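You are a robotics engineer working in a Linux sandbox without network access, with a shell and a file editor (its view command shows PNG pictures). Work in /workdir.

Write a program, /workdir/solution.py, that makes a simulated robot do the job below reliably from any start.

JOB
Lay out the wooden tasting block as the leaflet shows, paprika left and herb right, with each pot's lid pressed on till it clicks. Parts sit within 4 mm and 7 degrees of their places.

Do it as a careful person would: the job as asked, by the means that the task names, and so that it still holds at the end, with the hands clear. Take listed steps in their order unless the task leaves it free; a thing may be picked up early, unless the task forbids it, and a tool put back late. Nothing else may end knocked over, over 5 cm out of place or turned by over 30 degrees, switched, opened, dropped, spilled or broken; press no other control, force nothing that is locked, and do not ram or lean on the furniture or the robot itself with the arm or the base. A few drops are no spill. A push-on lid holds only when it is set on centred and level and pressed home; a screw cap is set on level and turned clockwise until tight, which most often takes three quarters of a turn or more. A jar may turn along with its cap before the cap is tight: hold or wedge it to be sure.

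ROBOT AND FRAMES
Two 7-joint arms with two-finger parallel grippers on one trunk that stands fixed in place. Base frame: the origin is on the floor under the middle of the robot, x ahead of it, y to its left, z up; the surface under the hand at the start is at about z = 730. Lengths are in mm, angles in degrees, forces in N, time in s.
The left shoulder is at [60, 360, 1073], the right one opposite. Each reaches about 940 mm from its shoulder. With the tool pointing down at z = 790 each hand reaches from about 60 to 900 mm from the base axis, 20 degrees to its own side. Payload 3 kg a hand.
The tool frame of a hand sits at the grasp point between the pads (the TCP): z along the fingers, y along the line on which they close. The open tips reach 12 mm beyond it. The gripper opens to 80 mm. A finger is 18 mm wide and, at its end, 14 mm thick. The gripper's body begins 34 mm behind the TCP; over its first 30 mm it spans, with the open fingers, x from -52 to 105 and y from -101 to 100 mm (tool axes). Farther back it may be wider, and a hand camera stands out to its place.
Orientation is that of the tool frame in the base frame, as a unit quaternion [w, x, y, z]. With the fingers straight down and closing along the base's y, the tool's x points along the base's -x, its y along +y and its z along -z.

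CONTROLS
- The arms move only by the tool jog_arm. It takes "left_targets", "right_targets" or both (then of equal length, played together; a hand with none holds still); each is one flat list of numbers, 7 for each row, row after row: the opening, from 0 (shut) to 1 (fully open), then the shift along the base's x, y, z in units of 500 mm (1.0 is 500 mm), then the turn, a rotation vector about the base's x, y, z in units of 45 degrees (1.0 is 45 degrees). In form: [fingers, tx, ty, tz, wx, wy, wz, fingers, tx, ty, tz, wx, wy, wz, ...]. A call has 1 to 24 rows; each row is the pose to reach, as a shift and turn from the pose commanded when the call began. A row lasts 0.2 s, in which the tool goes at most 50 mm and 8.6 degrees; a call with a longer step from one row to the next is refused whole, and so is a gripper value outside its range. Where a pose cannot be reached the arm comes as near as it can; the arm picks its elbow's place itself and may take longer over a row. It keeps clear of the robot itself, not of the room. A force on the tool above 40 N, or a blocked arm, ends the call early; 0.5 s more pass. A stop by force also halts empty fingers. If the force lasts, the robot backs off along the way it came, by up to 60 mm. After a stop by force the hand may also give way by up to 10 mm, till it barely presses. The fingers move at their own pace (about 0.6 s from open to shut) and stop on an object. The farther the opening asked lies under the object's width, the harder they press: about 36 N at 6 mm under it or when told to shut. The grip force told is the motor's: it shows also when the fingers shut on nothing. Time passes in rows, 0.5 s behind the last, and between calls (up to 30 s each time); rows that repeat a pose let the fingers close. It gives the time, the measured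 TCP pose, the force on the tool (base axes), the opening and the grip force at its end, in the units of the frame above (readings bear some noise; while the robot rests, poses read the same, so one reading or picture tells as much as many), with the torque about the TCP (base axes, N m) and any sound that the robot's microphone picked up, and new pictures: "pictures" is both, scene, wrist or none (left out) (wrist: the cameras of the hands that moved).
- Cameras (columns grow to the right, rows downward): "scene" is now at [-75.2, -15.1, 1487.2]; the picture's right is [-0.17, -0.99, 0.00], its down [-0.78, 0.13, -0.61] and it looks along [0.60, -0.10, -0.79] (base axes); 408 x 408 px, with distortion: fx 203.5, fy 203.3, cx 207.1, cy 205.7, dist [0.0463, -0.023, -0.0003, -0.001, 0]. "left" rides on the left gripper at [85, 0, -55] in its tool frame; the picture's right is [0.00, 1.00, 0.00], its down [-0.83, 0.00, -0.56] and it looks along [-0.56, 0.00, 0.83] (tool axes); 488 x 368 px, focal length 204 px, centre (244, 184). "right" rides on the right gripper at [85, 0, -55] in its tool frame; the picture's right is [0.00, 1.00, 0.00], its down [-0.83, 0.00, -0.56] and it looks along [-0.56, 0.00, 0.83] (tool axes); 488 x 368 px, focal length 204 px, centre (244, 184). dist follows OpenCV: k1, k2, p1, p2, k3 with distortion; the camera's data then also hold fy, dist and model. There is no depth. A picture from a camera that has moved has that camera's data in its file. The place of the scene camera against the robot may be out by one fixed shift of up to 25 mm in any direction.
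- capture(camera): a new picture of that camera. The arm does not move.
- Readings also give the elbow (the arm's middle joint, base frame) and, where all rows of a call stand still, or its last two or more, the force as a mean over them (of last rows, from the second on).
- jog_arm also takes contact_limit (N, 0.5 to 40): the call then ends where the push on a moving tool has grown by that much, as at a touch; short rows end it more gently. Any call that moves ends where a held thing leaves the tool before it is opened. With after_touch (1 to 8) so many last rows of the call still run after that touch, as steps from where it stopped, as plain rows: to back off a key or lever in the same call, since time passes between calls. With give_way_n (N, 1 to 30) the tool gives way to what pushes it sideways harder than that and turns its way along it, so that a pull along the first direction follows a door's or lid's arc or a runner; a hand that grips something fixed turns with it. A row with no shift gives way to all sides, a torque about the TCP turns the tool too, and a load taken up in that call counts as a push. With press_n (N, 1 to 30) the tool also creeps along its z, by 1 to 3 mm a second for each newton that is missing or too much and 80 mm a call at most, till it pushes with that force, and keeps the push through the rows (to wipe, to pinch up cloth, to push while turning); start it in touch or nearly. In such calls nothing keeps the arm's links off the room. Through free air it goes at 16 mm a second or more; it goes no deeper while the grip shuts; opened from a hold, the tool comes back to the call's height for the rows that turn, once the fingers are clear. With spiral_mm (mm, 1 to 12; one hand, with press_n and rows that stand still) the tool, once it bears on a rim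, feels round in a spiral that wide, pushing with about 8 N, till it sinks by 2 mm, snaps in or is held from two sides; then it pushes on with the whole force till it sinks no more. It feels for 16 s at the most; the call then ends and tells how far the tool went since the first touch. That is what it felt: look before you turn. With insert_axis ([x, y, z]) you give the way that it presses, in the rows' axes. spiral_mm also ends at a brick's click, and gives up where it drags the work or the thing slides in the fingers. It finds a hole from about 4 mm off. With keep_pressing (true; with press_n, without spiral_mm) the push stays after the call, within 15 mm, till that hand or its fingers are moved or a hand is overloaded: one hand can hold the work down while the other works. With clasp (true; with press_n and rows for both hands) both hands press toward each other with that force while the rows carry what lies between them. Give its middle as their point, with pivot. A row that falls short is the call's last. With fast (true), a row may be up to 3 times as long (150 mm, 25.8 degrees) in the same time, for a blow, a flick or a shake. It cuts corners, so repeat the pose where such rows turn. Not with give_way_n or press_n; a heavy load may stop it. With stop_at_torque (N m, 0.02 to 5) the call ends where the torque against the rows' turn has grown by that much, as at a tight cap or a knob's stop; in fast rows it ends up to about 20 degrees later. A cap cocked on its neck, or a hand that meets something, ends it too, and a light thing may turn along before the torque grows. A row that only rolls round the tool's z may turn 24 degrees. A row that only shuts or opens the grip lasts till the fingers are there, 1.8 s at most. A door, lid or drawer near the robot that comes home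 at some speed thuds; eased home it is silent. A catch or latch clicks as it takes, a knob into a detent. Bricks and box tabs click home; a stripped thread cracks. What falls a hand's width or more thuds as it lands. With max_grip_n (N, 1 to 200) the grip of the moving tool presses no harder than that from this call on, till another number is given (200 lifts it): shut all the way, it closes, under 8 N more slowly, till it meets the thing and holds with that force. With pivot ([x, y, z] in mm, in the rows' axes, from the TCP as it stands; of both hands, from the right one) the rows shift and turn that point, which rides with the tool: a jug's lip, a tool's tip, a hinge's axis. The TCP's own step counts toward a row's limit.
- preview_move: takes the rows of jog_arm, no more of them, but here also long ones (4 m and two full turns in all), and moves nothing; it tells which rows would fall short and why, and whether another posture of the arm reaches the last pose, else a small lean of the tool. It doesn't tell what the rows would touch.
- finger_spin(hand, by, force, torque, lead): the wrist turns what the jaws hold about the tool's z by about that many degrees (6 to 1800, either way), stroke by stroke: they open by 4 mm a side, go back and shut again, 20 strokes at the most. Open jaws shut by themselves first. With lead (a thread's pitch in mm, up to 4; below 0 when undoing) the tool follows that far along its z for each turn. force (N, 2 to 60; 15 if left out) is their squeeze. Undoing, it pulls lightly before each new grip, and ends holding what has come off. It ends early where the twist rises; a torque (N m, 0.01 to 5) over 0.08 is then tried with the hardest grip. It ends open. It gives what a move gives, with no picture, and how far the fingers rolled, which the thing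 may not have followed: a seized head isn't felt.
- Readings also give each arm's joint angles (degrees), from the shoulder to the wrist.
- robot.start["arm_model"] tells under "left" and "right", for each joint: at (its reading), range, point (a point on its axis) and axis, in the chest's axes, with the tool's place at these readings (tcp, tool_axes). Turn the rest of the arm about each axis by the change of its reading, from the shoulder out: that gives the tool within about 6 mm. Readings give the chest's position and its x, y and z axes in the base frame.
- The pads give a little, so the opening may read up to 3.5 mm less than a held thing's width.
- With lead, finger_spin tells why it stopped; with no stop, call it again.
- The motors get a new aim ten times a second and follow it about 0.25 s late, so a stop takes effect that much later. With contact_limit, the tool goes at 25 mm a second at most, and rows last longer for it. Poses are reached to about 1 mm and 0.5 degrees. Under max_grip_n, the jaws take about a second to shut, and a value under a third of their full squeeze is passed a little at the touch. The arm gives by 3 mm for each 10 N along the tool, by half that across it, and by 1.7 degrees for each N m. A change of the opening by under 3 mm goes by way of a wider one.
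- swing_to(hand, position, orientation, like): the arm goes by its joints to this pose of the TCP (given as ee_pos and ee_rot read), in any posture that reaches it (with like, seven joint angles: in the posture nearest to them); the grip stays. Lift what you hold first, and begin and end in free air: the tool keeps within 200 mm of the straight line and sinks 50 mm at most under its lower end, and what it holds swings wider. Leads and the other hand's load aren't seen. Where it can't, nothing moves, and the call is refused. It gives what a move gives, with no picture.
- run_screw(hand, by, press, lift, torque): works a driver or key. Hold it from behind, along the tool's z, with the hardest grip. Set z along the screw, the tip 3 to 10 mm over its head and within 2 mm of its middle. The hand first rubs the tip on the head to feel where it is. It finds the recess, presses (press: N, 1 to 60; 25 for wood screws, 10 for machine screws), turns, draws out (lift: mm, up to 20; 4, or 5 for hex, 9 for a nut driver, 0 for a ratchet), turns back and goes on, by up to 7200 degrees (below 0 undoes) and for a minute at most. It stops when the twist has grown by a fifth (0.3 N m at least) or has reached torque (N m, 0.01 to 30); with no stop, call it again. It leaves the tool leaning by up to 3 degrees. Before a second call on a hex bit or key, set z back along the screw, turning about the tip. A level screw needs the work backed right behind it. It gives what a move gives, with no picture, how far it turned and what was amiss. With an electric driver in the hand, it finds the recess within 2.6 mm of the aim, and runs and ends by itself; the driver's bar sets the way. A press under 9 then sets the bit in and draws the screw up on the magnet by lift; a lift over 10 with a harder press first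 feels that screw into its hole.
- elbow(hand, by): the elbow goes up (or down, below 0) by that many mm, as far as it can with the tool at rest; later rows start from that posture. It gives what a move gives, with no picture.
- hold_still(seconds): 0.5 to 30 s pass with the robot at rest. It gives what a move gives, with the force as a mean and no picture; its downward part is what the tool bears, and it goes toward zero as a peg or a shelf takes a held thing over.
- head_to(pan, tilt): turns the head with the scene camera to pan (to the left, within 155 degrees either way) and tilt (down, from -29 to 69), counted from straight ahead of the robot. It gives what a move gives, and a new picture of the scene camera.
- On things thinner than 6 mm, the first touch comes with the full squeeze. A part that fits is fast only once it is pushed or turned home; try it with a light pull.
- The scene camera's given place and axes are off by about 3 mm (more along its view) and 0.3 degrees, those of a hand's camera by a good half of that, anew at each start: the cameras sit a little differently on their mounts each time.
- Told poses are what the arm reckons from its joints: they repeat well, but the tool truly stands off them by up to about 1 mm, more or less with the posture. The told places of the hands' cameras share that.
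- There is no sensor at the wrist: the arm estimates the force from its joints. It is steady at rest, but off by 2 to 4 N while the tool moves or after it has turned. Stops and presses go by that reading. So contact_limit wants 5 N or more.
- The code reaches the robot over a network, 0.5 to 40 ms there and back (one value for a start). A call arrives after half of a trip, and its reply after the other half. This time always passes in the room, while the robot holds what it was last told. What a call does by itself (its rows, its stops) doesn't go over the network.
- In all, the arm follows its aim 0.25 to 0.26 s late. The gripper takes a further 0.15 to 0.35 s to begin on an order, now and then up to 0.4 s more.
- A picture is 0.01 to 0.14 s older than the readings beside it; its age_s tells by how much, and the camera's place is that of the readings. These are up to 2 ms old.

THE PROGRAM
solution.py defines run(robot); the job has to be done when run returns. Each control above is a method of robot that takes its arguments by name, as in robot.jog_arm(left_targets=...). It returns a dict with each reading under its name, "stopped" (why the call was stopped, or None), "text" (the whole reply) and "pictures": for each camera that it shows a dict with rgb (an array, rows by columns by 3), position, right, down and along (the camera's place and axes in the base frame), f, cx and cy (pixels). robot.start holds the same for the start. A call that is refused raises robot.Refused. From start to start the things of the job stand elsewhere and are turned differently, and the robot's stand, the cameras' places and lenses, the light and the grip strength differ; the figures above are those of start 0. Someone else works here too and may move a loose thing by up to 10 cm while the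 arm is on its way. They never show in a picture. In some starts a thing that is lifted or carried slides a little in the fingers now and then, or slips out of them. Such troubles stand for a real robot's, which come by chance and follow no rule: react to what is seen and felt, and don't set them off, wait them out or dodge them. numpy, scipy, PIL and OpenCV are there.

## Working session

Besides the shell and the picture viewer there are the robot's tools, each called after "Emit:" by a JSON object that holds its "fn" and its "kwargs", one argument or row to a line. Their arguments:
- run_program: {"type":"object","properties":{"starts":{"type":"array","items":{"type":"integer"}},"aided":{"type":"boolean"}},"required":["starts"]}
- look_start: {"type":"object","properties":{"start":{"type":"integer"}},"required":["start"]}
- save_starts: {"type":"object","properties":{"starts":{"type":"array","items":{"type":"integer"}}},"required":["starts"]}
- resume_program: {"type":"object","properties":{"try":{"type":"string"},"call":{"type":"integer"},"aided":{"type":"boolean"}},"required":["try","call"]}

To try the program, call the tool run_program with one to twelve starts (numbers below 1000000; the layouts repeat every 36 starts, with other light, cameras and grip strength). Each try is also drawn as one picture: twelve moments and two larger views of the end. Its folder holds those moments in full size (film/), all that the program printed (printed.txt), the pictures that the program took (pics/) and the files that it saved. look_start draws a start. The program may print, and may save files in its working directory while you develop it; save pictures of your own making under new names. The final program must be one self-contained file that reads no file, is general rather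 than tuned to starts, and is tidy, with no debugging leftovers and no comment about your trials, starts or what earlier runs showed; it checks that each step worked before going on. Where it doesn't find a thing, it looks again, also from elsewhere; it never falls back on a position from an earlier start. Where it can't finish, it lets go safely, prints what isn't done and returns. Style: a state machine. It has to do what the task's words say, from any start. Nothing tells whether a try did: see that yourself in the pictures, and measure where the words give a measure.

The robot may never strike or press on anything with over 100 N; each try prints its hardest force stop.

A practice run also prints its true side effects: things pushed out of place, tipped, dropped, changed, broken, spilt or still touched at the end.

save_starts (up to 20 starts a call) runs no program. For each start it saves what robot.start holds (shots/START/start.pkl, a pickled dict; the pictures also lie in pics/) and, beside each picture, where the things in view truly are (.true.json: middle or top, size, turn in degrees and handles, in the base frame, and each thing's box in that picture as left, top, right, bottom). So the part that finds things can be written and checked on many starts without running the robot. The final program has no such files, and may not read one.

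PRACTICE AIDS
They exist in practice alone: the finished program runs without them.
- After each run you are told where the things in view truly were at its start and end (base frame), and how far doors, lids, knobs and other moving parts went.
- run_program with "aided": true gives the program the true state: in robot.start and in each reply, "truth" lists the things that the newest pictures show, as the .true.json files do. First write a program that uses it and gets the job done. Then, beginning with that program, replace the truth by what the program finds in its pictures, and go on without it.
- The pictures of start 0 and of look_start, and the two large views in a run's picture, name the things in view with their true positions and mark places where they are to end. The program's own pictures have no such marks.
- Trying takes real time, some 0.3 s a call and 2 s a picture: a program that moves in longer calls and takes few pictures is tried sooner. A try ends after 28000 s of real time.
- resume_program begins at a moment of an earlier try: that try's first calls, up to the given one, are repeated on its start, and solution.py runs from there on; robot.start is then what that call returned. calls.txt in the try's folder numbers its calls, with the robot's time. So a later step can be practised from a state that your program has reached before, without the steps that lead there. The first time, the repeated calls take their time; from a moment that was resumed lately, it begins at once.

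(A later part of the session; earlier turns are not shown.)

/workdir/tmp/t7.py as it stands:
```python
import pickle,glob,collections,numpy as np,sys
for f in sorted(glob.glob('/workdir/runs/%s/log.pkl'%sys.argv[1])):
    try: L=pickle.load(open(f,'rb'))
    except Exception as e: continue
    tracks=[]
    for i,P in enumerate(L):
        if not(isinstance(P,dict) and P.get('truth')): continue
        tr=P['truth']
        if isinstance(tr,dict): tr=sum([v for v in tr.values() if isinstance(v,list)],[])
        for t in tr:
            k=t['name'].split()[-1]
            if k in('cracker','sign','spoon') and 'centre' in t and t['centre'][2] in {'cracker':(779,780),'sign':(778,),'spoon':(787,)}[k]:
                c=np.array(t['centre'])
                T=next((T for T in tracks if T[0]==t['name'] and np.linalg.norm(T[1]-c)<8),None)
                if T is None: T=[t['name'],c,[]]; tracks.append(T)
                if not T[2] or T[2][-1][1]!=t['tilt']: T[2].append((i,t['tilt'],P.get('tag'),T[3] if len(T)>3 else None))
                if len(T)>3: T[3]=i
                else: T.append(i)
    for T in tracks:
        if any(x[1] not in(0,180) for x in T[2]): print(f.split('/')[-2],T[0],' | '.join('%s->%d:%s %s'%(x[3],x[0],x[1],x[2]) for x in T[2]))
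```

```bash
cd /workdir; cat src/e_scene.py src/c_plan.py
```

```text
from b_motion import *
from d_vision import *


def patch(width, length, z, spacing):
    xs, ys = (np.linspace(-side / 2, side / 2, int(side / spacing) + 1) for side in (width, length))
    return np.stack(np.meshgrid(xs, ys, z), -1).reshape(-1, 3)


# Points at which a thing has its own tint, which is its flavour where no other is named.
SKIN = {"board": patch(680, 280, 0, 30), "block": patch(245, 135, 0, 15), "holder": patch(160, 65, 0, 10),
        "pot": patch(24, 24, HEIGHT["pot"], 4), "lid": np.vstack([cylinder_points(r, 10, 10) for r in (8, 15, 22)]),
        "cracker": np.vstack([patch(0, 48, 66, 2), *(patch(0, 52, z, 52) for z in range(36, 64, 4))]),
        "sign": POINTS["sign"][::2], "spoon": POINTS["spoon"][::2]}
TINT = {"board": "white", "block": "wood", "holder": "dark", "spoon": "wood"}
TABLE_AREA = (380.0, -650.0), (1000.0, 400.0)
MAY_LEAN = (6.0, 6.0, 6.0, 15.0, 15.0, 3.0)


@dataclass(eq=False)
class Thing:
    """A thing, with its pose in the frame of what carries it: another thing, a hand, or nothing.
    Misses are the tool's poses at which taking it failed."""
    kind: str
    flavour: str | None
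    local: np.ndarray
    carrier: object = None
    lost: bool = False
    clicked: bool = False
    tumbled: bool = False
    misses: list = field(default_factory=list)

    def __str__(self):
        return f"{self.flavour or ''} {self.kind}".strip()

    @property
    def pose(self):
        return self.local if self.carrier is None else self.carrier.pose @ self.local

    def set_pose(self, pose):
        self.local = pose if self.carrier is None else inverse(self.carrier.pose) @ pose

    def put_on(self, carrier, local):
        self.carrier, self.local = carrier, local

    def let_go(self):
        self.put_on(None, self.pose)
        self.lost = self.tumbled = True

    @property
    def held(self):
        return isinstance(self.carrier, Arm)

    @property
    def astray(self):
        """Whether this is a thin part that is neither seated nor held, or a round one that has toppled."""
        return self.carrier is None and (self.kind in THIN or lean_of(self.pose) > 30)

    @property
    def middle(self):
        return self.pose @ shift(z=HEIGHT.get(self.kind, 0.0) / 2)

    @property
    def tint(self):
        return TINT.get(self.kind, self.flavour)

    @property
    def looks(self):
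        return LOOKS[self.kind, self.flavour]

    @property
    def solids(self):
        margin = 2.5 * (self.kind in THIN + ROUND)
        return [(self.pose, np.array(low) - margin, np.array(high) + margin) for low, high in BOXES[self.kind]]


def area_around(pose, reach):
    return pose[:2, 3] - reach, pose[:2, 3] + reach


def spun_level(pose):
    """A pose, spun about its z axis by the least that makes its x axis level."""
    return pose @ turn("z", wrap(2 * np.degrees(np.arctan2(-pose[2, 0], pose[2, 1]))) / 2)


def likeliest(thing, pose):
    """Of the poses in which a part looks the same, the likeliest one. The top of a cracker or lid is its higher
    end or, where it lies flat, the end that is farther from where its foot was. A spoon lies on its bowl's flat."""
    if thing.kind in ("cracker", "lid"):
        ends = pose, pose @ overturned(thing.kind)
        pose = min(ends, key=lean_of if abs(pose[2, 2]) > 0.45 else lambda end: np.linalg.norm((end - thing.pose)[:2, 3]))
    if thing.kind in ROUND or thing.kind == "spoon" and lean_of(pose) > 50:
        return spun_level(pose)
    return min(pose, pose @ turn("z", 180), key=lambda front: angle_between(thing.pose, front))


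class Scene:
    """What is known of the things on the table."""

    def __init__(self):
        self.things = []
        self.board = self.block = None

    def all(self, kind):
        return [thing for thing in self.things if thing.kind == kind]

    def others(self, *left_out):
        return [thing for thing in self.things if not (thing.lost or thing.held or thing in left_out)]

    def solids(self, thing):
        """What may hide a thing."""
        below = [thing.carrier] if thing.kind == "lid" else []
        return [solid for other in self.others(thing, *below) for solid in other.solids]

    def obstacles(self, *left_out):
        return np.vstack([apply(thing.pose, POINTS[thing.kind]) for thing in self.others(*left_out)])

    @property
    def board_solid(self):
        return self.board.pose, *slab_box((*BOARD_SIZE, BOARD_Z - TABLE_Z))

    def ground(self, points, *left_out):
        """The height of the highest thing at each point, as seen from above."""
        heights = np.full(points.shape[:-1], TABLE_Z)
        for pose, low, high in [self.board_solid] + [solid for thing in self.others(*left_out) for solid in thing.solids]:
            if lean_of(pose) < 20:
                x, y = np.moveaxis((points[..., :2] - pose[:2, 3]) @ pose[:2, :2], -1, 0)
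                over = (low[0] < x) & (x < high[0]) & (low[1] < y) & (y < high[1])
                heights = np.maximum(heights, over * (pose[2, 3] + high[2]))
        return heights

    def inside_board(self, pose):
        """How far a place lies inside the board's edge."""
        return (np.array(BOARD_SIZE) / 2 - np.abs(apply(inverse(self.board.pose), pose[:3, 3])[:2])).min()

    def share(self, thing, views, tint=None, reach=2.5):
        """The share of a thing that has its tint within reach, of all that is in sight and not before its like."""
        tint = tint or thing.tint
        if tint is None:
            return max(self.share(thing, views, flavour) for flavour in FLAVOURS)
        points, matches = apply(thing.pose, SKIN[thing.kind]), []
        alike = [solid for other in self.others(thing) if other.tint == tint and other.kind in THIN + ROUND
                 for solid in other.solids] if thing.kind in THIN else []
        for view in views:
            seen = view.sees(points, self.solids(thing)) & view.sees(points + 90 * unit(points - view.eye), alike)
            matches += list(view.tint_gaps(points[seen], tint) < reach)
        return np.mean(matches) if len(matches) >= 10 else 0.0

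    def try_at(self, thing, pose, views):
        """Fit a thing near a pose and leave it there; gives the fit, and the share of it that has the right tint."""
        thing.set_pose(pose)
        solids = self.solids(thing)
        best = fit(thing.looks, pose, views, solids, MAY_LEAN if lean_of(pose) > 5 else ON_LEVEL)
        if thing.kind == "lid" and thing.carrier is None and best.support < 0.8:
            leaning = fit(thing.looks, best.pose, views, solids, MAY_LEAN, reaches=(8, 6, 4, 3, 2, 1.5, 1.5))
            best = leaning if leaning.support > best.support + 0.15 and leaning.pose[2, 3] > TABLE_Z - 3 else best
        thing.set_pose(best.pose)
        return best, self.share(thing, views) * (best.count >= 15)

    def measure(self, thing, views):
        """Refine the pose of a thing that should be about where it was; tells whether it is."""
        before = thing.pose
        least, least_last, most_doubt = (0.4, 0.4, 2.5) if thing.kind in ROUND else (0.45, 0.2, 1.0)
        for recent in (views, views[-1:])[:len(views)]:
            found, share = self.try_at(thing, before, recent)
            if share > 0.35 and found.support > least and found.last_support > least_last and found.doubt < most_doubt:
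                return True
        thing.set_pose(before)
        return False

    def gapes(self, part, views):
        """Whether the opening in which a part should stand is dark and empty."""
        height = DEPTH[part.carrier.kind] + 0.5
        rings = [apply(part.pose, cylinder_points(radius, height, height)) for radius in (1.5, 8)]
        shades = [np.divide(*(np.median(view.sample(view.project(ring)[None])) + 1 for ring in rings))
                  for view in views if view.sees(rings[0], self.solids(part)).all()]
        return bool(shades) and np.median(shades) < 0.18

    def confirm(self, thing, views):
        """Whether a thing is where it is thought to be. A thin part may lean a little in its opening.
        On the block, a spoon's tint alone does not tell."""
        if thing.kind == "spoon" and thing.carrier is self.block and self.gapes(thing, views):
            return False
        if thing.kind in THIN or thing.clicked:
            return self.share(thing, views, reach=4.5) > 0.35
        return self.measure(thing, views)

    def lean(self, cracker, views):
        """How far a cracker leans in its slot: the angle at which the edges of its top show most clearly."""
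        angles, pivot = np.arange(-7.5, 8, 0.5), shift(z=DEPTH["block"] / 2)
        poses = [cracker.pose @ pivot @ turn("y", angle) @ inverse(pivot) for angle in angles]
        steps = [Sighting(cracker.looks, pose, views, (), 1).steps.max(1) for pose in poses]
        clearness = [np.log(step.clip(0.7, 8) / 0.7).sum() / max(len(step), 1) for step in steps]
        return angles[np.argmax(gaussian_filter1d(clearness, 1) - 0.01 * np.abs(angles))]

    def stances(self, thing, pose):
        """The poses that a thing may have where it shows from above."""
        if thing.kind in ROUND:
            inside = self.inside_board(pose)
            return [pose] * int(inside > -30) + [shift(z=TABLE_Z - BOARD_Z) @ pose] * int(-130 < inside < -15)
        if thing.kind == "board":
            return [pose if pose[0, 1] > 0 else pose @ turn("z", 180)]
        return [pose, pose @ turn("z", 180)]

    def find(self, thing, views, area):
        """Look for a thing, with what it carries, anywhere in an area; tells whether it was found."""
        before, rated = thing.local, []
        load = [part for part in self.others() if part.carrier is thing]
        foot = {"block": BOARD_Z + BLOCK_SIZE[2], "holder": BOARD_Z + HOLDER_SIZE[2]}.get(thing.kind, BOARD_Z)
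        taken = [other.pose for other in self.others(thing) if other.kind in (thing.kind, *ROUND) and other.carrier is None]
        for pose in search(thing.looks, views, foot, area, 2 if thing.kind in ("board", "block") else 8):
            if all(distance(pose, other) > 35 for other in taken):
                for stance in self.stances(thing, pose):
                    found, share = self.try_at(thing, stance, views)
                    agreement = found.support * share
                    if load and agreement > 0.2:
                        agreement *= np.sqrt(np.mean([self.share(part, views) for part in load]))
                    rated.append((agreement, thing.local))
        agreement, local = max(rated, key=lambda item: item[0], default=(0, None))
        thing.lost = agreement < {"board": 0.2, "lid": 0.55, "pot": 0.3}.get(thing.kind, 0.4)
        thing.local = before if thing.lost else local
        return not thing.lost

    def settle(self, thing, views):
        """Fit a round part level on the ground or, failing that, as it seems to lie; gives the fit's support."""
        pose = thing.pose
        x, y, _ = apply(pose, UP * HEIGHT[thing.kind])
        level = shift(x, y, self.ground(cylinder_points(15, 0, 0) + [x, y, 0], thing).max())
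        support = self.try_at(thing, level, views)[0].support if thing.carrier is None and lean_of(pose) < 25 else 0.0
        return support if support > 0.7 else self.try_at(thing, pose, views)[0].support

    def find_again(self, thing, views, places, area):
        """Look for a lost thing in an area; a part may be seated at one of some places, or lie anyhow.
        It is left at the best guess, and a round one is checked by its edges."""
        if thing.kind not in THIN + ROUND:
            return self.find(thing, views, area)
        table, leaflet = (shift(z=TABLE_Z), *slab_box((4000, 4000, 10))), (self.board.pose @ LEAFLET[0], *LEAFLET[1:])
        alike = [leaflet] + [solid for other in self.others(thing) if other.tint == thing.tint for solid in other.solids]
        silhouettes = Silhouettes(thing.kind, thing.tint, views, [table, leaflet, self.board_solid, *self.solids(thing)],
                                  alike + [table] * (thing.tint == "wood"), lambda points: self.ground(points, thing))
        pose, quality = silhouettes.search(area, [place.pose for place in places])
        thing.put_on(None, likeliest(thing, pose))
        seat = next((place for place in places if distance(place.pose, thing.pose) < 5 and lean_of(thing.pose) < 12), None)
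        if seat:
            thing.put_on(seat.carrier, seat.local)
        if thing.kind in ROUND:
            thing.lost = quality * self.settle(thing, views) < 0.2
        else:
            thing.lost = not (self.confirm(thing, views) if seat else quality > 0.35)
        return not thing.lost

    def add(self, kind, flavour, views):
        """Look for one more thing of the set; a holder comes full, and its parts' tints tell their flavours."""
        thing = Thing(kind, flavour, np.eye(4))
        parts = [Thing(part, None, shift(x, y, -DEPTH[kind]), thing)
                 for part, openings in HOLDER_OPENINGS.items() for x, y, *_ in openings if kind == "holder"]
        self.things += [thing, *parts]
        self.find(thing, views, TABLE_AREA)
        for part in parts:
            if part.kind != "spoon" and not thing.lost:
                part.flavour = max(FLAVOURS, key=lambda tint: self.share(part, views, tint))
            part.lost = thing.lost or self.share(part, views) < 0.25
        return thing

    def find_block(self, views):
        self.things = []
        self.block = self.add("block", None, views)
        return not self.block.lost

    def take_stock(self, views):
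        """Look for everything else; tells whether the set is complete."""
        self.things = [self.block]
        self.board = self.add("board", None, views)
        for kind, flavours in (("holder", (None, None)), ("lid", FLAVOURS), ("pot", FLAVOURS)):
            for flavour in flavours:
                self.add(kind, flavour, views)
        found = Counter((thing.kind, thing.flavour) for thing in self.others())
        return not self.board.lost and all(
            found[kind, flavour] == (3 if kind == "cracker" else 1)
            for kind, flavour in STEPS if kind != "spoon") and found["spoon", None] == 2
from e_scene import *

# Per kind: the height of the grasp point over the foot, and the part's width between the pads there.
GRASP_HEIGHT = {"cracker": 59.0, "sign": 56.0, "spoon": 60.0, "pot": 33.0, "lid": 13.5}
GRASP_WIDTH = {"cracker": 3.2, "sign": 4.0, "spoon": 8.0, "pot": 44.0, "lid": 50.5}
# The yaws at which the fingers close on a part's faces; a round part has one on every side.
FACE_YAWS = {"cracker": (90, 270), "sign": (0, 180), "spoon": (0, 180), **dict.fromkeys(ROUND, range(0, 360, 15))}
# Where a part can be pinched as it lies: the point, the part's axis along which the fingers close, the width.
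PINCHES = {
    "cracker": [((0, y, z), 0, 3.2) for y in (-18, 0, 18) for z in (10, 18, 33, 49, 57)]
    + [((0, 0, z), 1, 54.0) for z in (12, 18, 33, 49, 55)] + [((0, y, 33.5), 2, 67.0) for y in (-13, 0, 13)],
    "sign": [((0, 0, z), axis, width) for z in (11, 18, 25) for axis, width in ((0, 14.0), (1, 4.0))]
    + [((x, 0, 52), 1, 4.0) for x in (-13, 0, 13)] + [((0, 0, 52), 0, 42.0), ((0, 0, 32), 2, 64.0)],
    "spoon": [((0, 0, z), 0, 8.0) for z in (12, 20, 30, 44)] + [((0, 0, 69), 0, 20.0)],
    "pot": [((0, 0, 8), 0, 44.0)],
    "lid": [],
}
MEETING_POINT = (520.0, 0.0, 970.0)


@dataclass(eq=False)
class Place:
    """Where a part is to stand, in the frame of the thing that takes it (the board, to set it down a while)."""
    kind: str
    flavour: str | None
    carrier: Thing
    local: np.ndarray

    @property
    def pose(self):
        return self.carrier.pose @ self.local

    @property
    def depth(self):
        return DEPTH.get(self.carrier.kind, 0.0)

    def takes(self, part):
        return part.kind == self.kind and (part.flavour == self.flavour or None in (part.flavour, self.flavour))


def leaflet_places(scene):
    """The places of all parts, in the leaflet's order."""
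    places = []
    for kind, flavour in STEPS:
        if kind == "lid":
            pot = next(pot for pot in scene.all("pot") if pot.flavour == flavour)
            places.append(Place(kind, flavour, pot, shift(z=HEIGHT["pot"] - DEPTH["pot"])))
        else:
            side = -1 if flavour == "paprika" else 1
            places += [Place(kind, flavour, scene.block, shift(side * x, y, -DEPTH["block"]))
                       for x, y, *_ in BLOCK_OPENINGS[kind]]
    return places


@dataclass
class Grasp:
    """The tool's pose in a part's frame, the part's width between the pads, and what the grasp's oddness costs.
    The fingers come wider open by room, and may stop short by slack. Only a plain grasp can put a part in."""
    pose: np.ndarray
    width: float
    cost: float
    plain: bool = True
    room: float = 0.0
    slack: float = 3.5

    @property
    def open_to_take(self):
        return min(80.0, self.width + min(14.0, 3 * self.width) + self.room)

    @property
    def open_to_leave(self):
        return self.width + min(8.0, 2 * self.width)


@dataclass
class Transfer:
    """One hand takes a part to a place, and spins it on the way. Putting it in has failed so many times."""
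    cost: float
    arm: Arm = None
    part: Thing = None
    place: Place = None
    grasp: Grasp = None
    spin: float = 0.0
    failures: int = 0

    @property
    def take(self):
        return self.part.pose @ self.grasp.pose

    @property
    def put(self):
        return self.place.pose @ turn("z", self.spin) @ self.grasp.pose

    @property
    def holding(self):
        return max(1.0, self.grasp.width - 5) < self.arm.opening < self.grasp.width + 2.3


def lifted(pose, height):
    """A tool's pose, moved up in the plane of its pads."""
    return shift(*height * unit(UP - pose[2, 1] * pose[:3, 1])) @ pose


def plain_grasps(kind):
    """Ways to hold an upright part, the plainest first."""
    found, height, width = [], GRASP_HEIGHT[kind], GRASP_WIDTH[kind]
    if kind in ROUND:
        for tilt in (0, 8, -8, 16, -16, 24, -24, 32, -32, 40, -40, 46, -46, 52, -52):
            lean = np.radians(abs(tilt))
            tips = 12 * np.cos(lean) + 9.5 * np.sin(lean) - 12 if kind == "lid" else 0.0
            offsets = [(0, 0), (4, 0)] + [(0, 6)] * (abs(tilt) > 30) + [(4, 6), (5, 9)] * (kind == "pot" and abs(tilt) > 35)
            for up, back in offsets:
                pose = tool_pose((-back * np.sign(tilt), 0, height + tips + up), 0, tilt)
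                found.append(Grasp(pose, width, abs(tilt) + 2 * up + 1.5 * back))
    else:
        asides = {"cracker": (0, 12, -12), "sign": (0, 9, -9), "spoon": (0,)}[kind]
        for yaw, tilt, up, aside in product(FACE_YAWS[kind], (0, 8, -8, 16, -16, 23, -23, 30, -30, 36, -36), (0, 4, 8), asides):
            pose = turn("z", yaw) @ tool_pose((aside, 0, height + up), 0, tilt)
            found.append(Grasp(pose, width, abs(tilt) + 1.5 * up + abs(aside)))
    return sorted(found, key=lambda grasp: grasp.cost)


def takeover_grasps(kind):
    """Ways to take a part from the other hand: by its top, or a thin one by its side or foot, to pass it back."""
    side = 18 * (kind == "cracker")
    tops = [(abs(tilt) + 2 * up, (0, 0, GRASP_HEIGHT[kind] + up), tilt) for tilt in (0, 16, -16, 30, -30) for up in (0, 5)]
    others = [(90, (-side, 0, 13), 90), (100, (0, 0, 8), 180), (110, (-side, 0, 10), 125), (120, (side, 0, 10), -125),
              (130, (-side, 0, 33), 90), (160, (-side, 0, 56), 90), (170, (side, 0, 56), -90)]
    return [Grasp(turn("z", yaw) @ tool_pose(point, 0, tilt), GRASP_WIDTH[kind], cost, abs(tilt) < 90, room=16)
            for cost, point, tilt in tops + others * (kind in THIN) for yaw in FACE_YAWS[kind]]


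GRASPS = {kind: plain_grasps(kind) for kind in THIN + ROUND}
TAKEOVERS = {kind: takeover_grasps(kind) for kind in THIN + ROUND}


def pose_cost(arm, pose, opening, obstacles):
    """What it costs to bring the tool down to a pose; infinity where it would not get there untouched."""
    if arm.kinematics.spare_reach(pose) < 3:
        return np.inf
    fingers, body = gripper_gaps(pose, opening, obstacles, BOARD_Z)
    if fingers < 2 or body < 4:
        return np.inf
    strain = arm.kinematics.strain(pose)
    if strain < np.inf and lean_of(pose) < 155:
        body = min(body, arm.kinematics.wrist_gap(pose, obstacles))
    return np.inf if body < 4 else max(0.0, 4 - fingers) * 2 + max(0.0, 14 - body) * 1.5 + strain


def best_spin(arm, grasp, pose, spins, opening, obstacles):
    """The cheapest of some spins (None for any) that make no difference to a part at a pose, and its cost."""
    ahead = np.degrees(np.arctan2(*(pose[:2, 3] - arm.kinematics.shoulder[:2])[::-1]))
    stride = 5 if lean_of(grasp.pose) < 145 else 15
    spins = spins or [(0.0, ahead - tool_angles(pose @ grasp.pose)[0] + spin) for spin in range(0, 360, stride)]
    best = np.inf, None
    options = [(extra + 0.02 * abs(wrap(tool_angles(pose @ turn("z", spin) @ grasp.pose)[0] - ahead)), spin)
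               for extra, spin in spins]
    for extra, spin in sorted(options):
        if extra < best[0]:
            cost = extra + pose_cost(arm, pose @ turn("z", spin) @ grasp.pose, opening, obstacles)
            if cost < best[0]:
                best = cost, spin
    return best


def near(points, pose):
    return points[np.linalg.norm(points[:, :2] - pose[:2, 3], axis=1) < 330]


def spins_to_take(part):
    """A round part may be taken from any side, but a leaning one only near its two level sides."""
    if part.kind in THIN:
        return [(0.0, 0)]
    downhill = np.degrees(np.arctan2(part.pose[2, 1], part.pose[2, 0]))
    spins = [(abs(aside) / 2, downhill + side + aside) for side in (0, 180) for aside in (0, 10, -10, 20, -20)]
    return None if lean_of(part.pose) < 8 else spins


def spins_to_leave(kind):
    return None if kind in ROUND else [(0.0, 0)] + [(40.0, 180)] * (kind == "cracker")


def plan_direct(arms, part, place, obstacles, limit=np.inf):
    """The cheapest way to take a part to a place in one go; one without an arm if none is under the limit."""
    at_start, at_goal = near(obstacles, part.pose), near(obstacles, place.pose)
    best = Transfer(limit)
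    for grasp, arm in product(GRASPS[part.kind], arms):
        cost = grasp.cost + 3 * arm.parked
        if cost < best.cost:
            taking, first = best_spin(arm, grasp, part.pose, spins_to_take(part), grasp.open_to_take, at_start)
            if cost + taking < best.cost:
                leaving, last = best_spin(arm, grasp, place.pose, spins_to_leave(part.kind), grasp.open_to_leave, at_goal)
                if cost + taking + leaving < best.cost:
                    spun = replace(grasp, pose=turn("z", first) @ grasp.pose)
                    best = Transfer(cost + taking + leaving, arm, part, place, spun, last - first)
    return best


def plan_onward(transfers, places, obstacles):
    """The way to the first of some places that a part reaches with the hand and grasp of any of some transfers."""
    for place, transfer in product(places, transfers):
        cost, spin = best_spin(transfer.arm, transfer.grasp, place.pose, spins_to_leave(place.kind),
                               transfer.grasp.open_to_leave, near(obstacles, place.pose))
        if cost < np.inf:
            return replace(transfer, cost=cost, place=place, spin=spin)
    return None


def pinches(part):
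    """Ways to pinch a part from above as it lies, each with the pose to which the tool must be free to go.
    From there it feels its way on, so that the tips find the surface under a flat part."""
    for point, axis, width in PINCHES[part.kind]:
        closing = part.pose[:3, axis]
        level = width > 5 and abs(closing[2]) < min(0.75, 10 / width)
        yaw, bank = np.degrees([np.arctan2(-closing[0], closing[1]), 0.0 if level else np.arcsin(closing[2])])
        for side, tilt, short, room in product((1, -1), (0, 14, -14, 28, -28, 42, -42), (0, 5, 9, 13, 17), (8, 0)):
            if abs(bank) < 50:
                tool = tool_pose(apply(part.pose, point), yaw + 90 * (1 - side), tilt, side * bank)
                cost = 0.6 * abs(tilt) + 0.5 * abs(bank) + short - room
                grasp = inverse(part.pose) @ tool @ shift(z=-min(short, 4))
                yield Grasp(grasp, width, cost, False, room, max(short, 4)), tool @ shift(z=-short)


def takeovers(kind, grasp):
    """The grasps with which the other hand keeps clear of one that holds a part; on a round one they cross."""
    hand = apply(grasp.pose, gripper_points(grasp.open_to_leave))
    for other in TAKEOVERS[kind]:
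        _, parallel, alongside = (other.pose[:3, :3] * grasp.pose[:3, :3]).sum(0)
        if alongside < 0.5 and (kind in THIN or abs(parallel) < 0.14):
            if min(gripper_gaps(other.pose, other.open_to_take, hand)) > 6:
                yield other


def plan_pinch(arms, part, place, obstacles, limit):
    """The cheapest way to pick a part up as it lies, for the other hand to take it over."""
    obstacles, own, best = near(obstacles, part.pose), apply(part.pose, POINTS[part.kind]), Transfer(limit)
    for grasp, free in sorted(pinches(part), key=lambda item: item[0].cost):
        if grasp.cost + 60 >= best.cost:
            break
        path = (lifted(part.pose @ grasp.pose, height) for height in (0, 12, 24, 36))
        if (all(min(gripper_gaps(pose, grasp.open_to_take, own)) > 2.5 for pose in path)
                and gripper_gaps(free, grasp.width, obstacles)[0] > 0.5):
            missed = sum(distance(free, miss) < 25 and angle_between(free, miss) < 10 for miss in part.misses)
            for arm in arms:
                cost = grasp.cost + 60 + 30 * missed + pose_cost(arm, free, grasp.open_to_take, obstacles)
                following = next(takeovers(part.kind, grasp), None) if cost < best.cost else None
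                if following and cost + following.cost / 2 < best.cost:
                    best = Transfer(cost + following.cost / 2, arm, part, place, grasp)
    return best


def meeting_pose(*transfers):
    """A pose of a part in free air at which two hands, each from its own side, hold it with ease."""
    turns = Rotation.from_quat(np.random.default_rng(0).normal(size=(6000, 4))).as_matrix()
    awkwardness = 0.0
    for transfer in transfers:
        tools = turns @ transfer.grasp.pose[:3, :3]
        awkwardness += (np.abs(tools[:, 2, 1]) > 0.8) - tools[:, :, 2] @ [0.25, 0.8 * transfer.arm.kinematics.inward, -0.55]
    for rotation in turns[np.argsort(awkwardness)[:200]]:
        pose = shift(*MEETING_POINT)
        pose[:3, :3] = rotation
        if all(transfer.arm.kinematics.strain(pose @ transfer.grasp.pose @ shift(z=-back)) < 5
               for transfer in transfers for back in (0, 90)):
            return pose
    raise Setback("the hands cannot meet")


def plan_takeover(transfer, arm, places, obstacles):
    """How another hand takes a part over: so that it can put it in one of some places, or else can pass it back."""
    options = [replace(transfer, arm=arm, grasp=grasp) for grasp in takeovers(transfer.part.kind, transfer.grasp)]
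    return (plan_onward([option for option in options if option.grasp.plain], places, obstacles)
            or next((option for option in options if not option.grasp.plain), None))


def resting_places(scene, arms, part):
    """Free spots for a part on the board and just before it, first those that both hands reach best."""
    obstacles = scene.obstacles(part)
    spots = [shift(x, y) for x, y, _ in patch(BOARD_SIZE[0] - 80, BOARD_SIZE[1] - 70, 0, 35)]
    spots += [shift(x, -BOARD_SIZE[1] / 2 - 50, TABLE_Z - BOARD_Z) for x in np.linspace(-280, 280, 9)]
    places = [Place(part.kind, part.flavour, scene.board, spot) for spot in spots]
    places = [place for place in places if np.linalg.norm(obstacles[:, :2] - place.pose[:2, 3], axis=1).min() > 42]
    return sorted(places, key=lambda place: -min(arm.kinematics.spare_reach(tool_pose(place.pose[:3, 3])) for arm in arms))


def easiest(arms, frames, position, yaws):
    """An arm, and its poses at a position in each of some frames, at the one of some yaws that it takes most easily."""
    ways = [(arm, [frame @ tool_pose(position, yaw) for frame in frames]) for arm, yaw in product(arms, yaws)]
    return min(ways, key=lambda way: sum(map(way[0].kinematics.strain, way[1])) + 3 * way[0].parked)


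def plan(scene, arms, part, place):
    """The next transfer that brings a part to its place: straight there, or by way of a rest or the other hand."""
    obstacles = scene.obstacles(part)
    if part.astray:
        floor = patch(170, 170, 0, 4) + part.middle[:3, 3]
        obstacles = np.vstack([obstacles, np.c_[floor[:, :2], scene.ground(floor, part)]])
    upright = lean_of(part.pose) < (50 if part.kind in THIN else 8)
    best = plan_direct(arms, part, place, obstacles) if upright else Transfer(np.inf)
    if part.astray:
        pinch = plan_pinch(arms, part, place, obstacles, best.cost)
        best = pinch if pinch.arm else best
    if part.kind in ROUND and best.cost > 45:
        for rest in resting_places(scene, arms, part)[:16]:
            onward = plan_direct(arms, Thing(part.kind, part.flavour, rest.pose), place, obstacles, best.cost - 25)
            if onward.arm:
                first = plan_direct(arms, part, rest, obstacles, 2 * (best.cost - 25 - onward.cost))
                if first.arm:
                    best = replace(first, cost=first.cost / 2 + 25 + onward.cost)
    return best
```

```bash
cd /workdir; cat src/d_vision.py
```

```text
from a_geometry import *

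UP = np.array([0, 0, 1.0])
GREY, BLUE, NOT_WOOD = np.full(3, 1 / 3), np.array([0, 0, 1.0]), np.array([-0.3, 0, 1.0])
NOT_FLAVOUR = {"paprika": np.array([-0.75, 1.0, 0]), "herb": np.array([1.0, -0.7, 0])}


@dataclass
class Edges:
    """Points on a thing's edges, in its frame. Each has the directions along and across the edge, the normal of
    a face that must be turned to the camera for it to show, and a mix of colours that rises across it."""
    points: np.ndarray
    along: np.ndarray
    across: np.ndarray
    facing: np.ndarray
    mix: np.ndarray

    def __post_init__(self):
        for name, values in vars(self).items():
            setattr(self, name, np.broadcast_to(values, self.points.shape))

    def __add__(self, other):
        return Edges(*map(np.vstack, zip(vars(self).values(), vars(other).values())))

    def __getitem__(self, chosen):
        return Edges(*(values[chosen] for values in vars(self).values()))

    def moved(self, pose):
        directions = (values @ pose[:3, :3].T for values in (self.along, self.across, self.facing))
        return Edges(apply(pose, self.points), *directions, self.mix)


def circle(x, y, z, diameter, mix=GREY):
    angles = np.linspace(0, 2 * np.pi, int(np.clip(1.1 * diameter, 16, 44)), endpoint=False)
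    outward = np.c_[np.cos(angles), np.sin(angles), np.zeros_like(angles)]
    return Edges(outward * diameter / 2 + [x, y, z], np.cross(UP, outward), outward, UP, mix)


def rectangle(x, y, width, length, spacing, mix=GREY):
    points, outward = [], []
    for normal, depth, breadth in ((np.array([1.0, 0, 0]), width, length), (np.array([0, 1.0, 0]), length, width)):
        count = int((breadth - 3) / spacing) + 1
        for side in (normal, -normal):
            for offset in (np.arange(count) - (count - 1) / 2) * spacing:
                points.append(np.array([x, y, 0]) + side * depth / 2 + np.cross(UP, side) * offset)
                outward.append(side)
    return Edges(np.array(points), np.cross(UP, outward), np.array(outward), UP, mix)


@dataclass
class Looks:
    """How a thing shows: the edges on its top that give it away, more that help to measure it, and the
    turn after which its top looks the same."""
    top: Edges
    edges: Edges
    symmetry: float


def slab_looks(size, openings, mix, symmetry):
    """Dark openings, and an outline: the top's where the wall is turned away, the foot's where the wall shows."""
    top = rectangle(0, 0, *size[:2], 5, mix)
    foot = top.moved(shift(z=-size[2]))
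    outline = replace(top, facing=-top.across) + replace(foot, facing=foot.across)
    holes = [circle(x, y, 0, width) if width == length else rectangle(x, y, width, length, 5 if length > 20 else 2)
             for x, y, width, length in openings]
    rims = [replace(hole, facing=0.2 * UP - hole.across) if width > 20 else hole
            for hole, (_, _, width, _) in zip(holes, openings)]
    return Looks(sum(holes, top), sum(rims, outline), symmetry)


def pot_looks():
    """The dip inside its white rim, and the coloured band round the wall."""
    dip, upper, lower = circle(0, 0, 38, 39.5, BLUE), circle(0, 0, 28, 43.6, BLUE), circle(0, 0, 18, 43.6, BLUE)
    band = replace(upper, across=UP, facing=upper.across) + replace(lower, across=-UP, facing=lower.across)
    return Looks(dip, dip + band, 0)


def lid_looks(mix):
    """The top edge where the wall is turned away, and the foot where the wall shows."""
    top, foot = circle(0, 0, 11.5, 50, mix), circle(0, 0, 0, 51, mix)
    return Looks(top, replace(top, facing=-top.across) + replace(foot, facing=foot.across), 0)


def cracker_looks(mix):
    """The long edges of its top, each where the face below it is turned away or seen edge-on."""
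    top = rectangle(0, 0, 2.8, 44, 2, mix).moved(shift(z=65.5))
    return Looks(top, replace(top, facing=0.08 * UP - top.across)[top.across[:, 0] != 0], 180)


LOOKS = {
    ("board", None): Looks(*[rectangle(0, 0, *BOARD_SIZE, 12, -NOT_WOOD)] * 2, 180),
    ("block", None): slab_looks(BLOCK_SIZE, [(side * x, *rest) for x, *rest in sum(BLOCK_OPENINGS.values(), [])
                                             for side in (-1, 1)], NOT_WOOD, 360),
    ("holder", None): slab_looks(HOLDER_SIZE, sum(HOLDER_OPENINGS.values(), []), GREY, 360),
    **{("pot", flavour): pot_looks() for flavour in FLAVOURS},
    **{("lid", flavour): lid_looks(NOT_FLAVOUR[flavour]) for flavour in FLAVOURS},
    **{("cracker", flavour): cracker_looks(NOT_FLAVOUR[flavour]) for flavour in FLAVOURS},
}


def nudge(values):
    """A shift and a turn, given as six numbers, as a pose."""
    pose = shift(*values[:3])
    pose[:3, :3] = Rotation.from_rotvec(values[3:6], degrees=True).as_matrix()
    return pose


def tint_distances(rgb):
    """For each tint, how many pixels it is from anywhere in the picture to the nearest pixel of that tint.
    The bluest of the pale pixels are the board's, and give the picture's colour cast."""
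    colours = cv2.GaussianBlur(rgb, (0, 0), 0.6) + 10
    level, ratios = colours.mean(2), np.log(colours[..., [0, 2]] / colours[..., 1:2])
    white = (level > 60) & (colours.max(2) < 250) & (np.abs(ratios[..., 0] - 0.04) < 0.14) & (ratios[..., 1] > -0.26)
    cast, bright = 0.0, 255.0
    if white.any():
        blueness = ratios[white] @ [-1, 1]
        cast = np.median(ratios[white][blueness >= np.percentile(blueness, 70)], 0)
        bright = np.percentile(level[white], 90)
    red, blue = np.moveaxis(ratios - cast, -1, 0)
    neutral = (np.abs(red) < 0.12) & (np.abs(blue) < 0.16)
    paprika = (red > 0.3) & (blue < -0.35) & (red - 0.35 * blue > 0.55)
    masks = {"paprika": paprika, "herb": (red < 0.05) & (red + blue < -0.3),
             "wood": (red > 0.08) & (blue < -0.15) & ~paprika,
             "dark": neutral & (level < 0.6 * bright), "white": neutral & (level > 0.35 * bright)}
    return {tint: cv2.distanceTransform((~mask).astype(np.uint8), cv2.DIST_L2, 3) for tint, mask in masks.items()}


class View:
    """A picture of a hand's camera. A solid is a box that hides things: its pose, low corner and high corner."""

    def __init__(self, picture, arm, solids):
        self.rgb = picture["rgb"].astype(np.float32)
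        self.tints = tint_distances(self.rgb)
        self.focal, self.centre = picture["f"], np.array([picture["cx"], picture["cy"]]) - 0.5
        axes = Rotation.from_matrix(np.c_[picture["right"], picture["down"], picture["along"]])
        self.pose = arm.bias @ nudge(np.r_[picture["position"], axes.as_rotvec(degrees=True)]) @ arm.mount
        self.arm, self.solids = arm, solids

    @property
    def eye(self):
        return self.pose[:3, 3]

    def remounted(self, mount, bias=np.eye(4)):
        view = copy(self)
        view.pose = bias @ self.pose @ mount
        return view

    def project(self, points):
        local = (points - self.eye) @ self.pose[:3, :3]
        return local[..., :2] / np.maximum(local[..., 2:], 1e-3) * self.focal + self.centre

    def sample(self, pixels):
        """The colours at a grid of pixel positions."""
        return cv2.remap(self.rgb, pixels.astype(np.float32), None, cv2.INTER_CUBIC, borderMode=cv2.BORDER_REPLICATE)

    def tint_gaps(self, points, tint):
        """How far, in mm across the line of sight, each point is from anything of this tint."""
        height, width = self.rgb.shape[:2]
        pixels = np.round(self.project(points)).astype(int)
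        gaps = self.tints[tint][pixels[..., 1].clip(0, height - 1), pixels[..., 0].clip(0, width - 1)]
        return gaps * ((points - self.eye) @ self.pose[:3, 2]) / self.focal

    def first_hits(self, rays, solids):
        """How many times its own length each ray goes from the eye till it enters a solid."""
        hits = np.full(len(rays), np.inf)
        for pose, low, high in solids:
            eye, local = apply(inverse(pose), self.eye), rays @ pose[:3, :3] + 1e-9
            a, b = (low - eye) / local, (high - eye) / local
            enters, leaves = np.minimum(a, b).max(1), np.maximum(a, b).min(1)
            hits = np.where((enters <= leaves) & (leaves >= 0), np.minimum(hits, enters), hits)
        return hits

    def depths(self, solids):
        """A picture of how far along the line of sight the nearest solid is."""
        height, width = self.rgb.shape[:2]
        pixels = np.stack(np.meshgrid(np.arange(0.5, width, 2), np.arange(0.5, height, 2)), -1)
        rays = np.dstack([(pixels - self.centre) / self.focal, np.ones(pixels.shape[:2])]) @ self.pose[:3, :3].T
        hits = self.first_hits(rays.reshape(-1, 3), solids).reshape(pixels.shape[:2])
        return cv2.resize(hits.astype(np.float32), (width, height), interpolation=cv2.INTER_NEAREST)

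    def sees(self, points, solids=()):
        pixels = self.project(points)
        seen = ((pixels > 4) & (pixels < np.array(self.rgb.shape[1::-1]) - 5)).all(1)
        seen[seen] = self.first_hits(points[seen] - self.eye, [*self.solids, *solids]) > 1
        return seen

    def showing(self, edges, solids):
        return ((edges.facing * unit(self.eye - edges.points)).sum(1) > 0.03) & self.sees(edges.points, solids)

    def trace(self, edges, reach):
        """Look across each edge point, in quarters of a pixel out to reach: where it lies, the direction across,
        and how clearly the colours step up at each place (1 is just clear)."""
        pixels = self.project(edges.points)
        along = unit(self.project(edges.points + 0.1 * edges.along) - pixels)
        normals = along[:, ::-1] * [1, -1]
        normals *= np.sign(((self.project(edges.points + 0.1 * edges.across) - pixels) * normals).sum(1))[:, None]
        lines = pixels[:, None] + np.arange(-reach - 4, reach + 4.1, 0.25)[:, None] * normals[:, None]
        colours = sum(self.sample(lines + side * along[:, None]) for side in (-1, 0, 1)) / 3
        profiles = (colours * edges.mix[:, None]).sum(2)
        steps = gaussian_filter1d(profiles, 2.5, order=1) - 0.7 * gaussian_filter1d(profiles, 7, order=1).clip(0)
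        level = gaussian_filter1d(colours.mean(2), 12)
        return pixels, normals, (4 * steps / (0.8 + 0.02 * level))[:, 16:-16]


@dataclass
class Fit:
    """A thing's pose as the pictures show it. Of the edge points that should show, so many (count) and such
    a share (support) were found, and such a share in the last view; doubt is the uncertainty of its place."""
    pose: np.ndarray
    mount: np.ndarray
    count: int = 0
    support: float = 0.0
    last_support: float = 0.0
    doubt: float = np.inf


class Sighting:
    """The edges of a thing that some views should show, traced in their pictures."""

    def __init__(self, looks, pose, views, solids, reach):
        self.pose, self.views = pose, views
        edges = looks.edges.moved(pose)
        showing = [view.showing(edges, solids) for view in views]
        self.points = [looks.edges.points[chosen] for chosen in showing]
        traces = [view.trace(edges[chosen], reach) for view, chosen in zip(views, showing) if chosen.any()]
        nothing = np.zeros((0, 2)), np.zeros((0, 2)), np.zeros((0, int(8 * reach) + 1))
        self.pixels, self.normals, self.steps = map(np.vstack, zip(nothing, *traces))

    def slopes(self, count):
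        """How far each point goes across its edge as the thing (six numbers) and the camera (six more) move."""
        columns = []
        for step in np.eye(12)[:count] * 1e-3:
            pixels = np.vstack([view.remounted(nudge(step[6:])).project(apply(self.pose @ nudge(step), points))
                                for view, points in zip(self.views, self.points)])
            columns.append(((pixels - self.pixels) * self.normals).sum(1) / 1e-3)
        return np.stack(columns, 1)

    def peaks(self):
        """For each point, how far away the clearest step lies, and whether it is clear."""
        rows, places = np.arange(len(self.steps)), self.steps[:, 1:-1].argmax(1) + 1
        before, peak, after = (self.steps[rows, places + step] for step in (-1, 0, 1))
        places = places + 0.5 * np.clip((before - after) / (before - 2 * peak + after - 1e-9), -1, 1)
        return (places - self.steps.shape[1] // 2) / 4, peak >= np.maximum(np.maximum(before, after), 1)


def align(looks, pose, views, solids):
    """Of all poses within some millimetres and degrees, the one at which most edges are met."""
    sighting = Sighting(looks, pose, views, solids, 16)
    shifts, yaws = np.linspace(-9, 9, 25), np.linspace(-3, 3, 13) if looks.symmetry else [0.0]
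    moves = np.stack(np.meshgrid(shifts, shifts, 0, 0, 0, yaws), -1).reshape(-1, 6).astype(np.float32)
    scores = -0.05 * (moves[:, :2] ** 2).sum(1) - 0.3 * moves[:, 5] ** 2
    for slopes, steps in zip(sighting.slopes(6).astype(np.float32), sighting.steps):
        worth = np.r_[0, np.log(maximum_filter1d(steps, 3).clip(0.7, 8) / 0.7), 0]
        scores += worth.take((moves @ slopes * 4 + len(worth) / 2).astype(int), mode="clip")
    return pose @ nudge(moves[scores.argmax()])


ON_LEVEL = (6.0, 6.0, 0.01, 0.01, 0.01, 3.0)
MOUNT_PLAY = (1.5, 1.5, 3.0, 0.25, 0.25, 0.25)


def fit(looks, pose, views, solids=(), freedom=ON_LEVEL, reaches=(2, 1.5, 1.5)):
    """Move a pose until the thing's edges lie on those in the views. The freedom tells how far it is likely
    to be off; six more numbers let the camera move on its mount as well."""
    spread, start = np.array(freedom), align(looks, pose, views, solids)
    values = np.zeros(12)
    for reach in reaches:
        sighting = Sighting(looks, start @ nudge(values), [view.remounted(nudge(values[6:])) for view in views],
                            solids, reach)
        (misses, clear), slopes = sighting.peaks(), sighting.slopes(len(spread))
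        if not clear.any():
            return Fit(pose, np.eye(4))
        for width in reach * np.array([1, 0.7, 0.5, 0.4, 0.4]):
            weights = clear / (1 + (misses / width) ** 2) ** 2
            information = slopes.T @ (slopes * weights[:, None]) + np.diag(spread ** -2.0)
            step = np.linalg.solve(information, slopes.T @ (weights * misses) - values[:len(spread)] / spread ** 2)
            values[:len(spread)] += step
            misses = misses - slopes @ step
    met = clear & (np.abs(misses) < np.maximum(0.8, 0.6 * np.linalg.norm(slopes[:, :3], axis=1)))
    last = met[len(met) - len(sighting.points[-1]):]
    doubt = np.sqrt(np.linalg.eigvalsh(np.linalg.inv(information)[:2, :2]).max())
    return Fit(start @ nudge(values), nudge(values[6:]), met.sum(), met.mean(), last.sum() / max(len(last), 1), doubt)


def search(looks, views, foot, area, count):
    """The likeliest poses of a thing at the height foot, within an area (low and high corner), from above."""
    top = looks.top
    cell = max(2.5, np.linalg.norm(top.points[:, :2], axis=1).max() / 45)
    radius = int(np.linalg.norm(top.points[:, :2], axis=1).max() / cell) + 2
    xs, ys = (np.arange(low - radius * cell, high + radius * cell, cell) for low, high in zip(*area))
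    grid = np.stack(np.meshgrid(xs, ys, foot + top.points[0, 2], indexing="ij"), -1)[:, :, 0]
    rises, seen_by = np.zeros((2, len(xs), len(ys)), np.float32), 0
    for view in views:
        seen = view.sees(grid.reshape(-1, 3)).reshape(grid.shape[:2])
        seen = cv2.erode(seen.astype(np.uint8), np.ones((3, 3), np.uint8))
        colours = cv2.GaussianBlur(view.sample(view.project(grid)), (0, 0), 0.8)
        rise = np.array(np.gradient(colours @ top.mix[0])) / (10 + colours.mean(2))
        rises += seen * rise / (np.linalg.norm(rise, axis=0) + 0.05)
        seen_by = seen_by + seen
    rises /= np.maximum(seen_by, 1) ** 0.75
    best, best_yaw = np.full(grid.shape[:2], -np.inf), np.zeros(grid.shape[:2])
    for yaw in np.arange(0, looks.symmetry or 1, 2.5):
        edges, kernels = top.moved(turn("z", yaw)), np.zeros((2, 2 * radius + 1, 2 * radius + 1), np.float32)
        rows, columns = np.round(edges.points[:, :2] / cell).astype(int).T + radius
        np.add.at(kernels, (slice(None), rows, columns), edges.across[:, :2].T)
        scores = sum(cv2.filter2D(*pair, borderType=cv2.BORDER_CONSTANT) for pair in zip(rises, (-1, -1), kernels))
        best, best_yaw = np.maximum(best, scores), np.where(scores > best, yaw, best_yaw)
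    peaks = np.argwhere(best == maximum_filter(best, 9))
    peaks = peaks[((peaks >= radius) & (peaks < np.array(best.shape) - radius)).all(1)]
    peaks = peaks[np.argsort(-best[tuple(peaks.T)])[:count]]
    return [planar(xs[i], ys[j], foot, best_yaw[i, j]) for i, j in peaks]


def box_patches(low, high, spacing):
    """Small patches that cover a box, face by face: their middles, and their normals, as long as they are large."""
    cell = (high - low) / np.maximum(1, np.round((high - low) / spacing))
    for axis, normal in enumerate(np.eye(3) * cell.prod() / cell):
        for side, level in ((-1, low[axis]), (1, high[axis])):
            ticks = [[level] if i == axis else np.arange(low[i] + cell[i] / 2, high[i], cell[i]) for i in range(3)]
            yield np.stack(np.meshgrid(*ticks), -1).reshape(-1, 3), side * normal


def drum_patches(radius, height, spacing):
    """The same for an upright cylinder."""
    outward, levels = circle(0, 0, 0, 2 * radius).across, round(height / spacing)
    for level in (np.arange(levels) + 0.5) * height / levels:
        yield outward * radius + level * UP, outward * 2 * np.pi * radius / len(outward) * height / levels
    for middles, normal in box_patches(np.array([-radius, -radius, 0]), np.array([radius, radius, height]), spacing):
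        if normal[2]:
            yield middles[np.linalg.norm(middles[:, :2], axis=1) < radius], normal


def surface(kind, spacing):
    """A part's patches, and which of them have its tint: of a pot, only the dip and the band."""
    faces = drum_patches(RADIUS[kind], HEIGHT[kind], spacing) if kind in ROUND else (
        face for box in np.array(SHAPES[kind], float) for face in box_patches(*box, spacing))
    middles, normals = map(np.vstack, zip(*(np.broadcast_arrays(*face) for face in faces)))
    dip = (normals[:, 2] > 0) & (np.linalg.norm(middles[:, :2], axis=1) < 19.75)
    return middles - UP * HEIGHT[kind] / 2, normals, dip | (np.abs(middles[:, 2] - 23) < 5) | (kind != "pot")


def spoon_streaks(rgb):
    """How much yellower and paler each pixel is than its surroundings, as a spoon is on other wood."""
    colours, streaks = np.log(cv2.GaussianBlur(rgb, (0, 0), 1.3) + 6), 0.0
    disc = cv2.getStructuringElement(cv2.MORPH_ELLIPSE, (27, 27))
    for mix, floor in (([-1, 2, -1], -np.inf), ([0, 0.15, 0], 0.0)):
        values = colours @ np.float32(mix)
        around = cv2.medianBlur((280 * values + 20).clip(0, 255).round().astype(np.uint8), 41) / 280 - 20 / 280
        streaks += np.maximum(values - np.maximum(around, cv2.morphologyEx(values, cv2.MORPH_OPEN, disc)), floor)
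    return streaks


class Silhouettes:
    """Finds a part that lies any way up, as the pose in which it rests on the ground and covers most of its
    tint and least of anything else. Where solids of the same tint (alike) show, the tint tells little."""

    def __init__(self, kind, tint, views, solids, alike, ground):
        self.kind, self.views, self.ground = kind, views, ground
        self.middle = shift(z=HEIGHT[kind] / 2)
        self.depths = [view.depths([*view.solids, *solids]) for view in views]
        self.evidence = []
        for view, depths in zip(views, self.depths):
            tinted = cv2.morphologyEx((view.tints[tint] == 0).astype(np.uint8), cv2.MORPH_CLOSE, np.ones((5, 5)))
            explained = cv2.dilate((view.depths(alike) < depths + 1).astype(np.uint8), np.ones((7, 7)))
            doubtful = 0.3 if kind in THIN else 0.1
            if tint == "wood":
                inner = cv2.erode(tinted, np.ones((7, 7)))
                doubtful = inner * np.clip(15 * spoon_streaks(view.rgb) - 0.3, -0.5, 0.8)
            worth = np.where(tinted, np.where(explained, doubtful, 1.0), -1.0)
            self.evidence.append(cv2.GaussianBlur(worth.astype(np.float32), (0, 0), 1.0))
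        self.random = np.random.default_rng(0)

    def readings(self, points):
        """For each view, what it tells of a grid of points, and whether they are in sight."""
        for view, depths, evidence in zip(self.views, self.depths, self.evidence):
            pixels = view.project(points).astype(np.float32)
            seen = (points - view.eye) @ view.pose[:3, 2] < cv2.remap(depths, pixels, None, cv2.INTER_NEAREST) + 2
            yield view, cv2.remap(evidence, pixels, None, cv2.INTER_LINEAR) * seen, seen

    def rate(self, centres, turns, spacing):
        """For each pose, the evidence that the part would cover, and the size of all that it would tint."""
        middles, normals, tinted = surface(self.kind, spacing)
        axes = turns.as_matrix().transpose(0, 2, 1)
        points, normals = middles @ axes + centres[:, None], normals @ axes
        worth = size = 0.0
        for view, evidence, seen in self.readings(points):
            rays = view.eye - points
            sizes = (normals * rays).sum(2).clip(0) / (rays ** 2).sum(2) ** 1.5
            worth = worth + (sizes * np.where(tinted, evidence, -evidence.clip(0))).sum(1)
            size = size + (sizes * seen) @ tinted
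        hovering = (points[:, ::5, 2] - self.ground(points[:, ::5])).min(1)
        return worth - size * (hovering - 2).clip(0, 20) / 20, size

    def split(self, poses):
        middles = np.array(poses) @ self.middle
        return middles[:, :3, 3], Rotation.from_matrix(middles[:, :3, :3])

    def evolve(self, centres, turns, spread):
        """Keep the best poses and try others near them, ever nearer; gives the best one."""
        for step in np.geomspace(spread, 0.25, int(8 * np.log(4 * spread))):
            worth, _ = self.rate(centres, turns, max(2.5, min(6.0, 3 * step)))
            parents = np.repeat(np.argsort(-worth)[:max(6, int(8 * step))], 20)
            changes = self.random.normal(0, step, (len(parents), 6)) * self.random.random((len(parents), 6))
            changes[::20] = 0
            centres = centres[parents] + changes[:, :3]
            turns = Rotation.from_rotvec(3 * changes[:, 3:], degrees=True) * turns[parents]
        return nudge(np.r_[centres[0], turns[0].as_rotvec(degrees=True)]) @ inverse(self.middle)

    def search(self, area, likely):
        """Start from places in an area (low and high corner) at which all views show the tint, and try the best
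        pose turned end for end and sideways too. One of the likely poses is preferred if it does nearly as well.
        Gives the pose and how well it fits."""
        places = self.random.uniform([*area[0], TABLE_Z], [*area[1], TABLE_Z + 100], (1000, 500, 3))
        _, evidence, seen = zip(*self.readings(places))
        chances = (np.sum(evidence, 0) / (np.sum(seen, 0) + 1)).ravel()
        centres = np.repeat(places.reshape(-1, 3)[np.argsort(-chances)[:600]], 10, 0)
        turns = Rotation.from_quat(self.random.normal(size=(len(centres), 4)))
        middles, _, tinted = surface(self.kind, 4.0)
        rough = self.evolve(centres - turns.apply(self.random.choice(middles[tinted], len(centres))), turns, 8.0)
        variants = [rough @ self.middle @ turn("x" if self.kind == "cracker" else "y", angle) @ inverse(self.middle)
                    for angle in range(0, 360, 90)]
        poses = [self.evolve(*self.split([variant]), 4.0) for variant in variants] + likely
        worth, size = self.rate(*self.split(poses), 2.5)
        best = np.argmax(worth * np.where(np.arange(len(poses)) < len(variants), 0.8, 1.0))
        return poses[best], worth[best] / (size[best] + 0.005)
```

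```bash
cd /workdir; python3 tmp/t7.py '03[123]*' | grep -v cracker | cut -c1-300; echo; grep -n "spoon" runs/033_start283/notes.txt | cut -c1-200 | head -60
```

```text
031_start287 tasting spoon None->73:0 release spoon | 77->78:6 release spoon
031_start314 tasting spoon None->88:3 release spoon
033_start287 tasting spoon None->73:0 release spoon | 77->78:6 release spoon

211: 557.2 #380   plan spoon left cost 4 tilt -0 from (647.8 67.1 744.0 y-90.3 l0.0) to block (720.9 -41.4 746.0 y-153.6 l0.0) spin 0 
224: 584.8 #401     confirm spoon True 0.95
226: 586.2 #402   plan spoon right cost 5 tilt 0 from (647.1 -433.4 744.0 y-90.3 l0.0) to block (534.8 -133.9 746.0 y-153.6 l0.0) spin 0 
239: 621.1 #427     silhouette spoon 3 q0.71 (642.9 -309.0 780.1 y-137.1 l118.2) 
240: 635.4 #436     silhouette spoon 3 q0.79 (643.1 -309.4 782.1 y171.3 l117.9) 
241: 635.4 #436     spoon (643.1 -309.4 782.1 y178.5 l117.9) 
243: 635.4 #436   plan spoon right cost 52 tilt 0 from (643.1 -309.4 782.1 y178.5 l117.9) to block (534.8 -133.9 746.0 y-153.6 l0.0) spin 0 PINCH w8 at [ 0.  0. 12.]
252: 680.6 #465   plan spoon left cost 2 tilt 43 from (519.8 -0.1 970.2 y-169.0 l61.8) to block (534.8 -133.9 746.0 y-153.6 l0.0) spin 0 
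260: 695.5 #476     confirm spoon True 1.00
272: 713.5 #490     confirm spoon True 0.88
273: 713.5 #490     confirm spoon True 1.00
```

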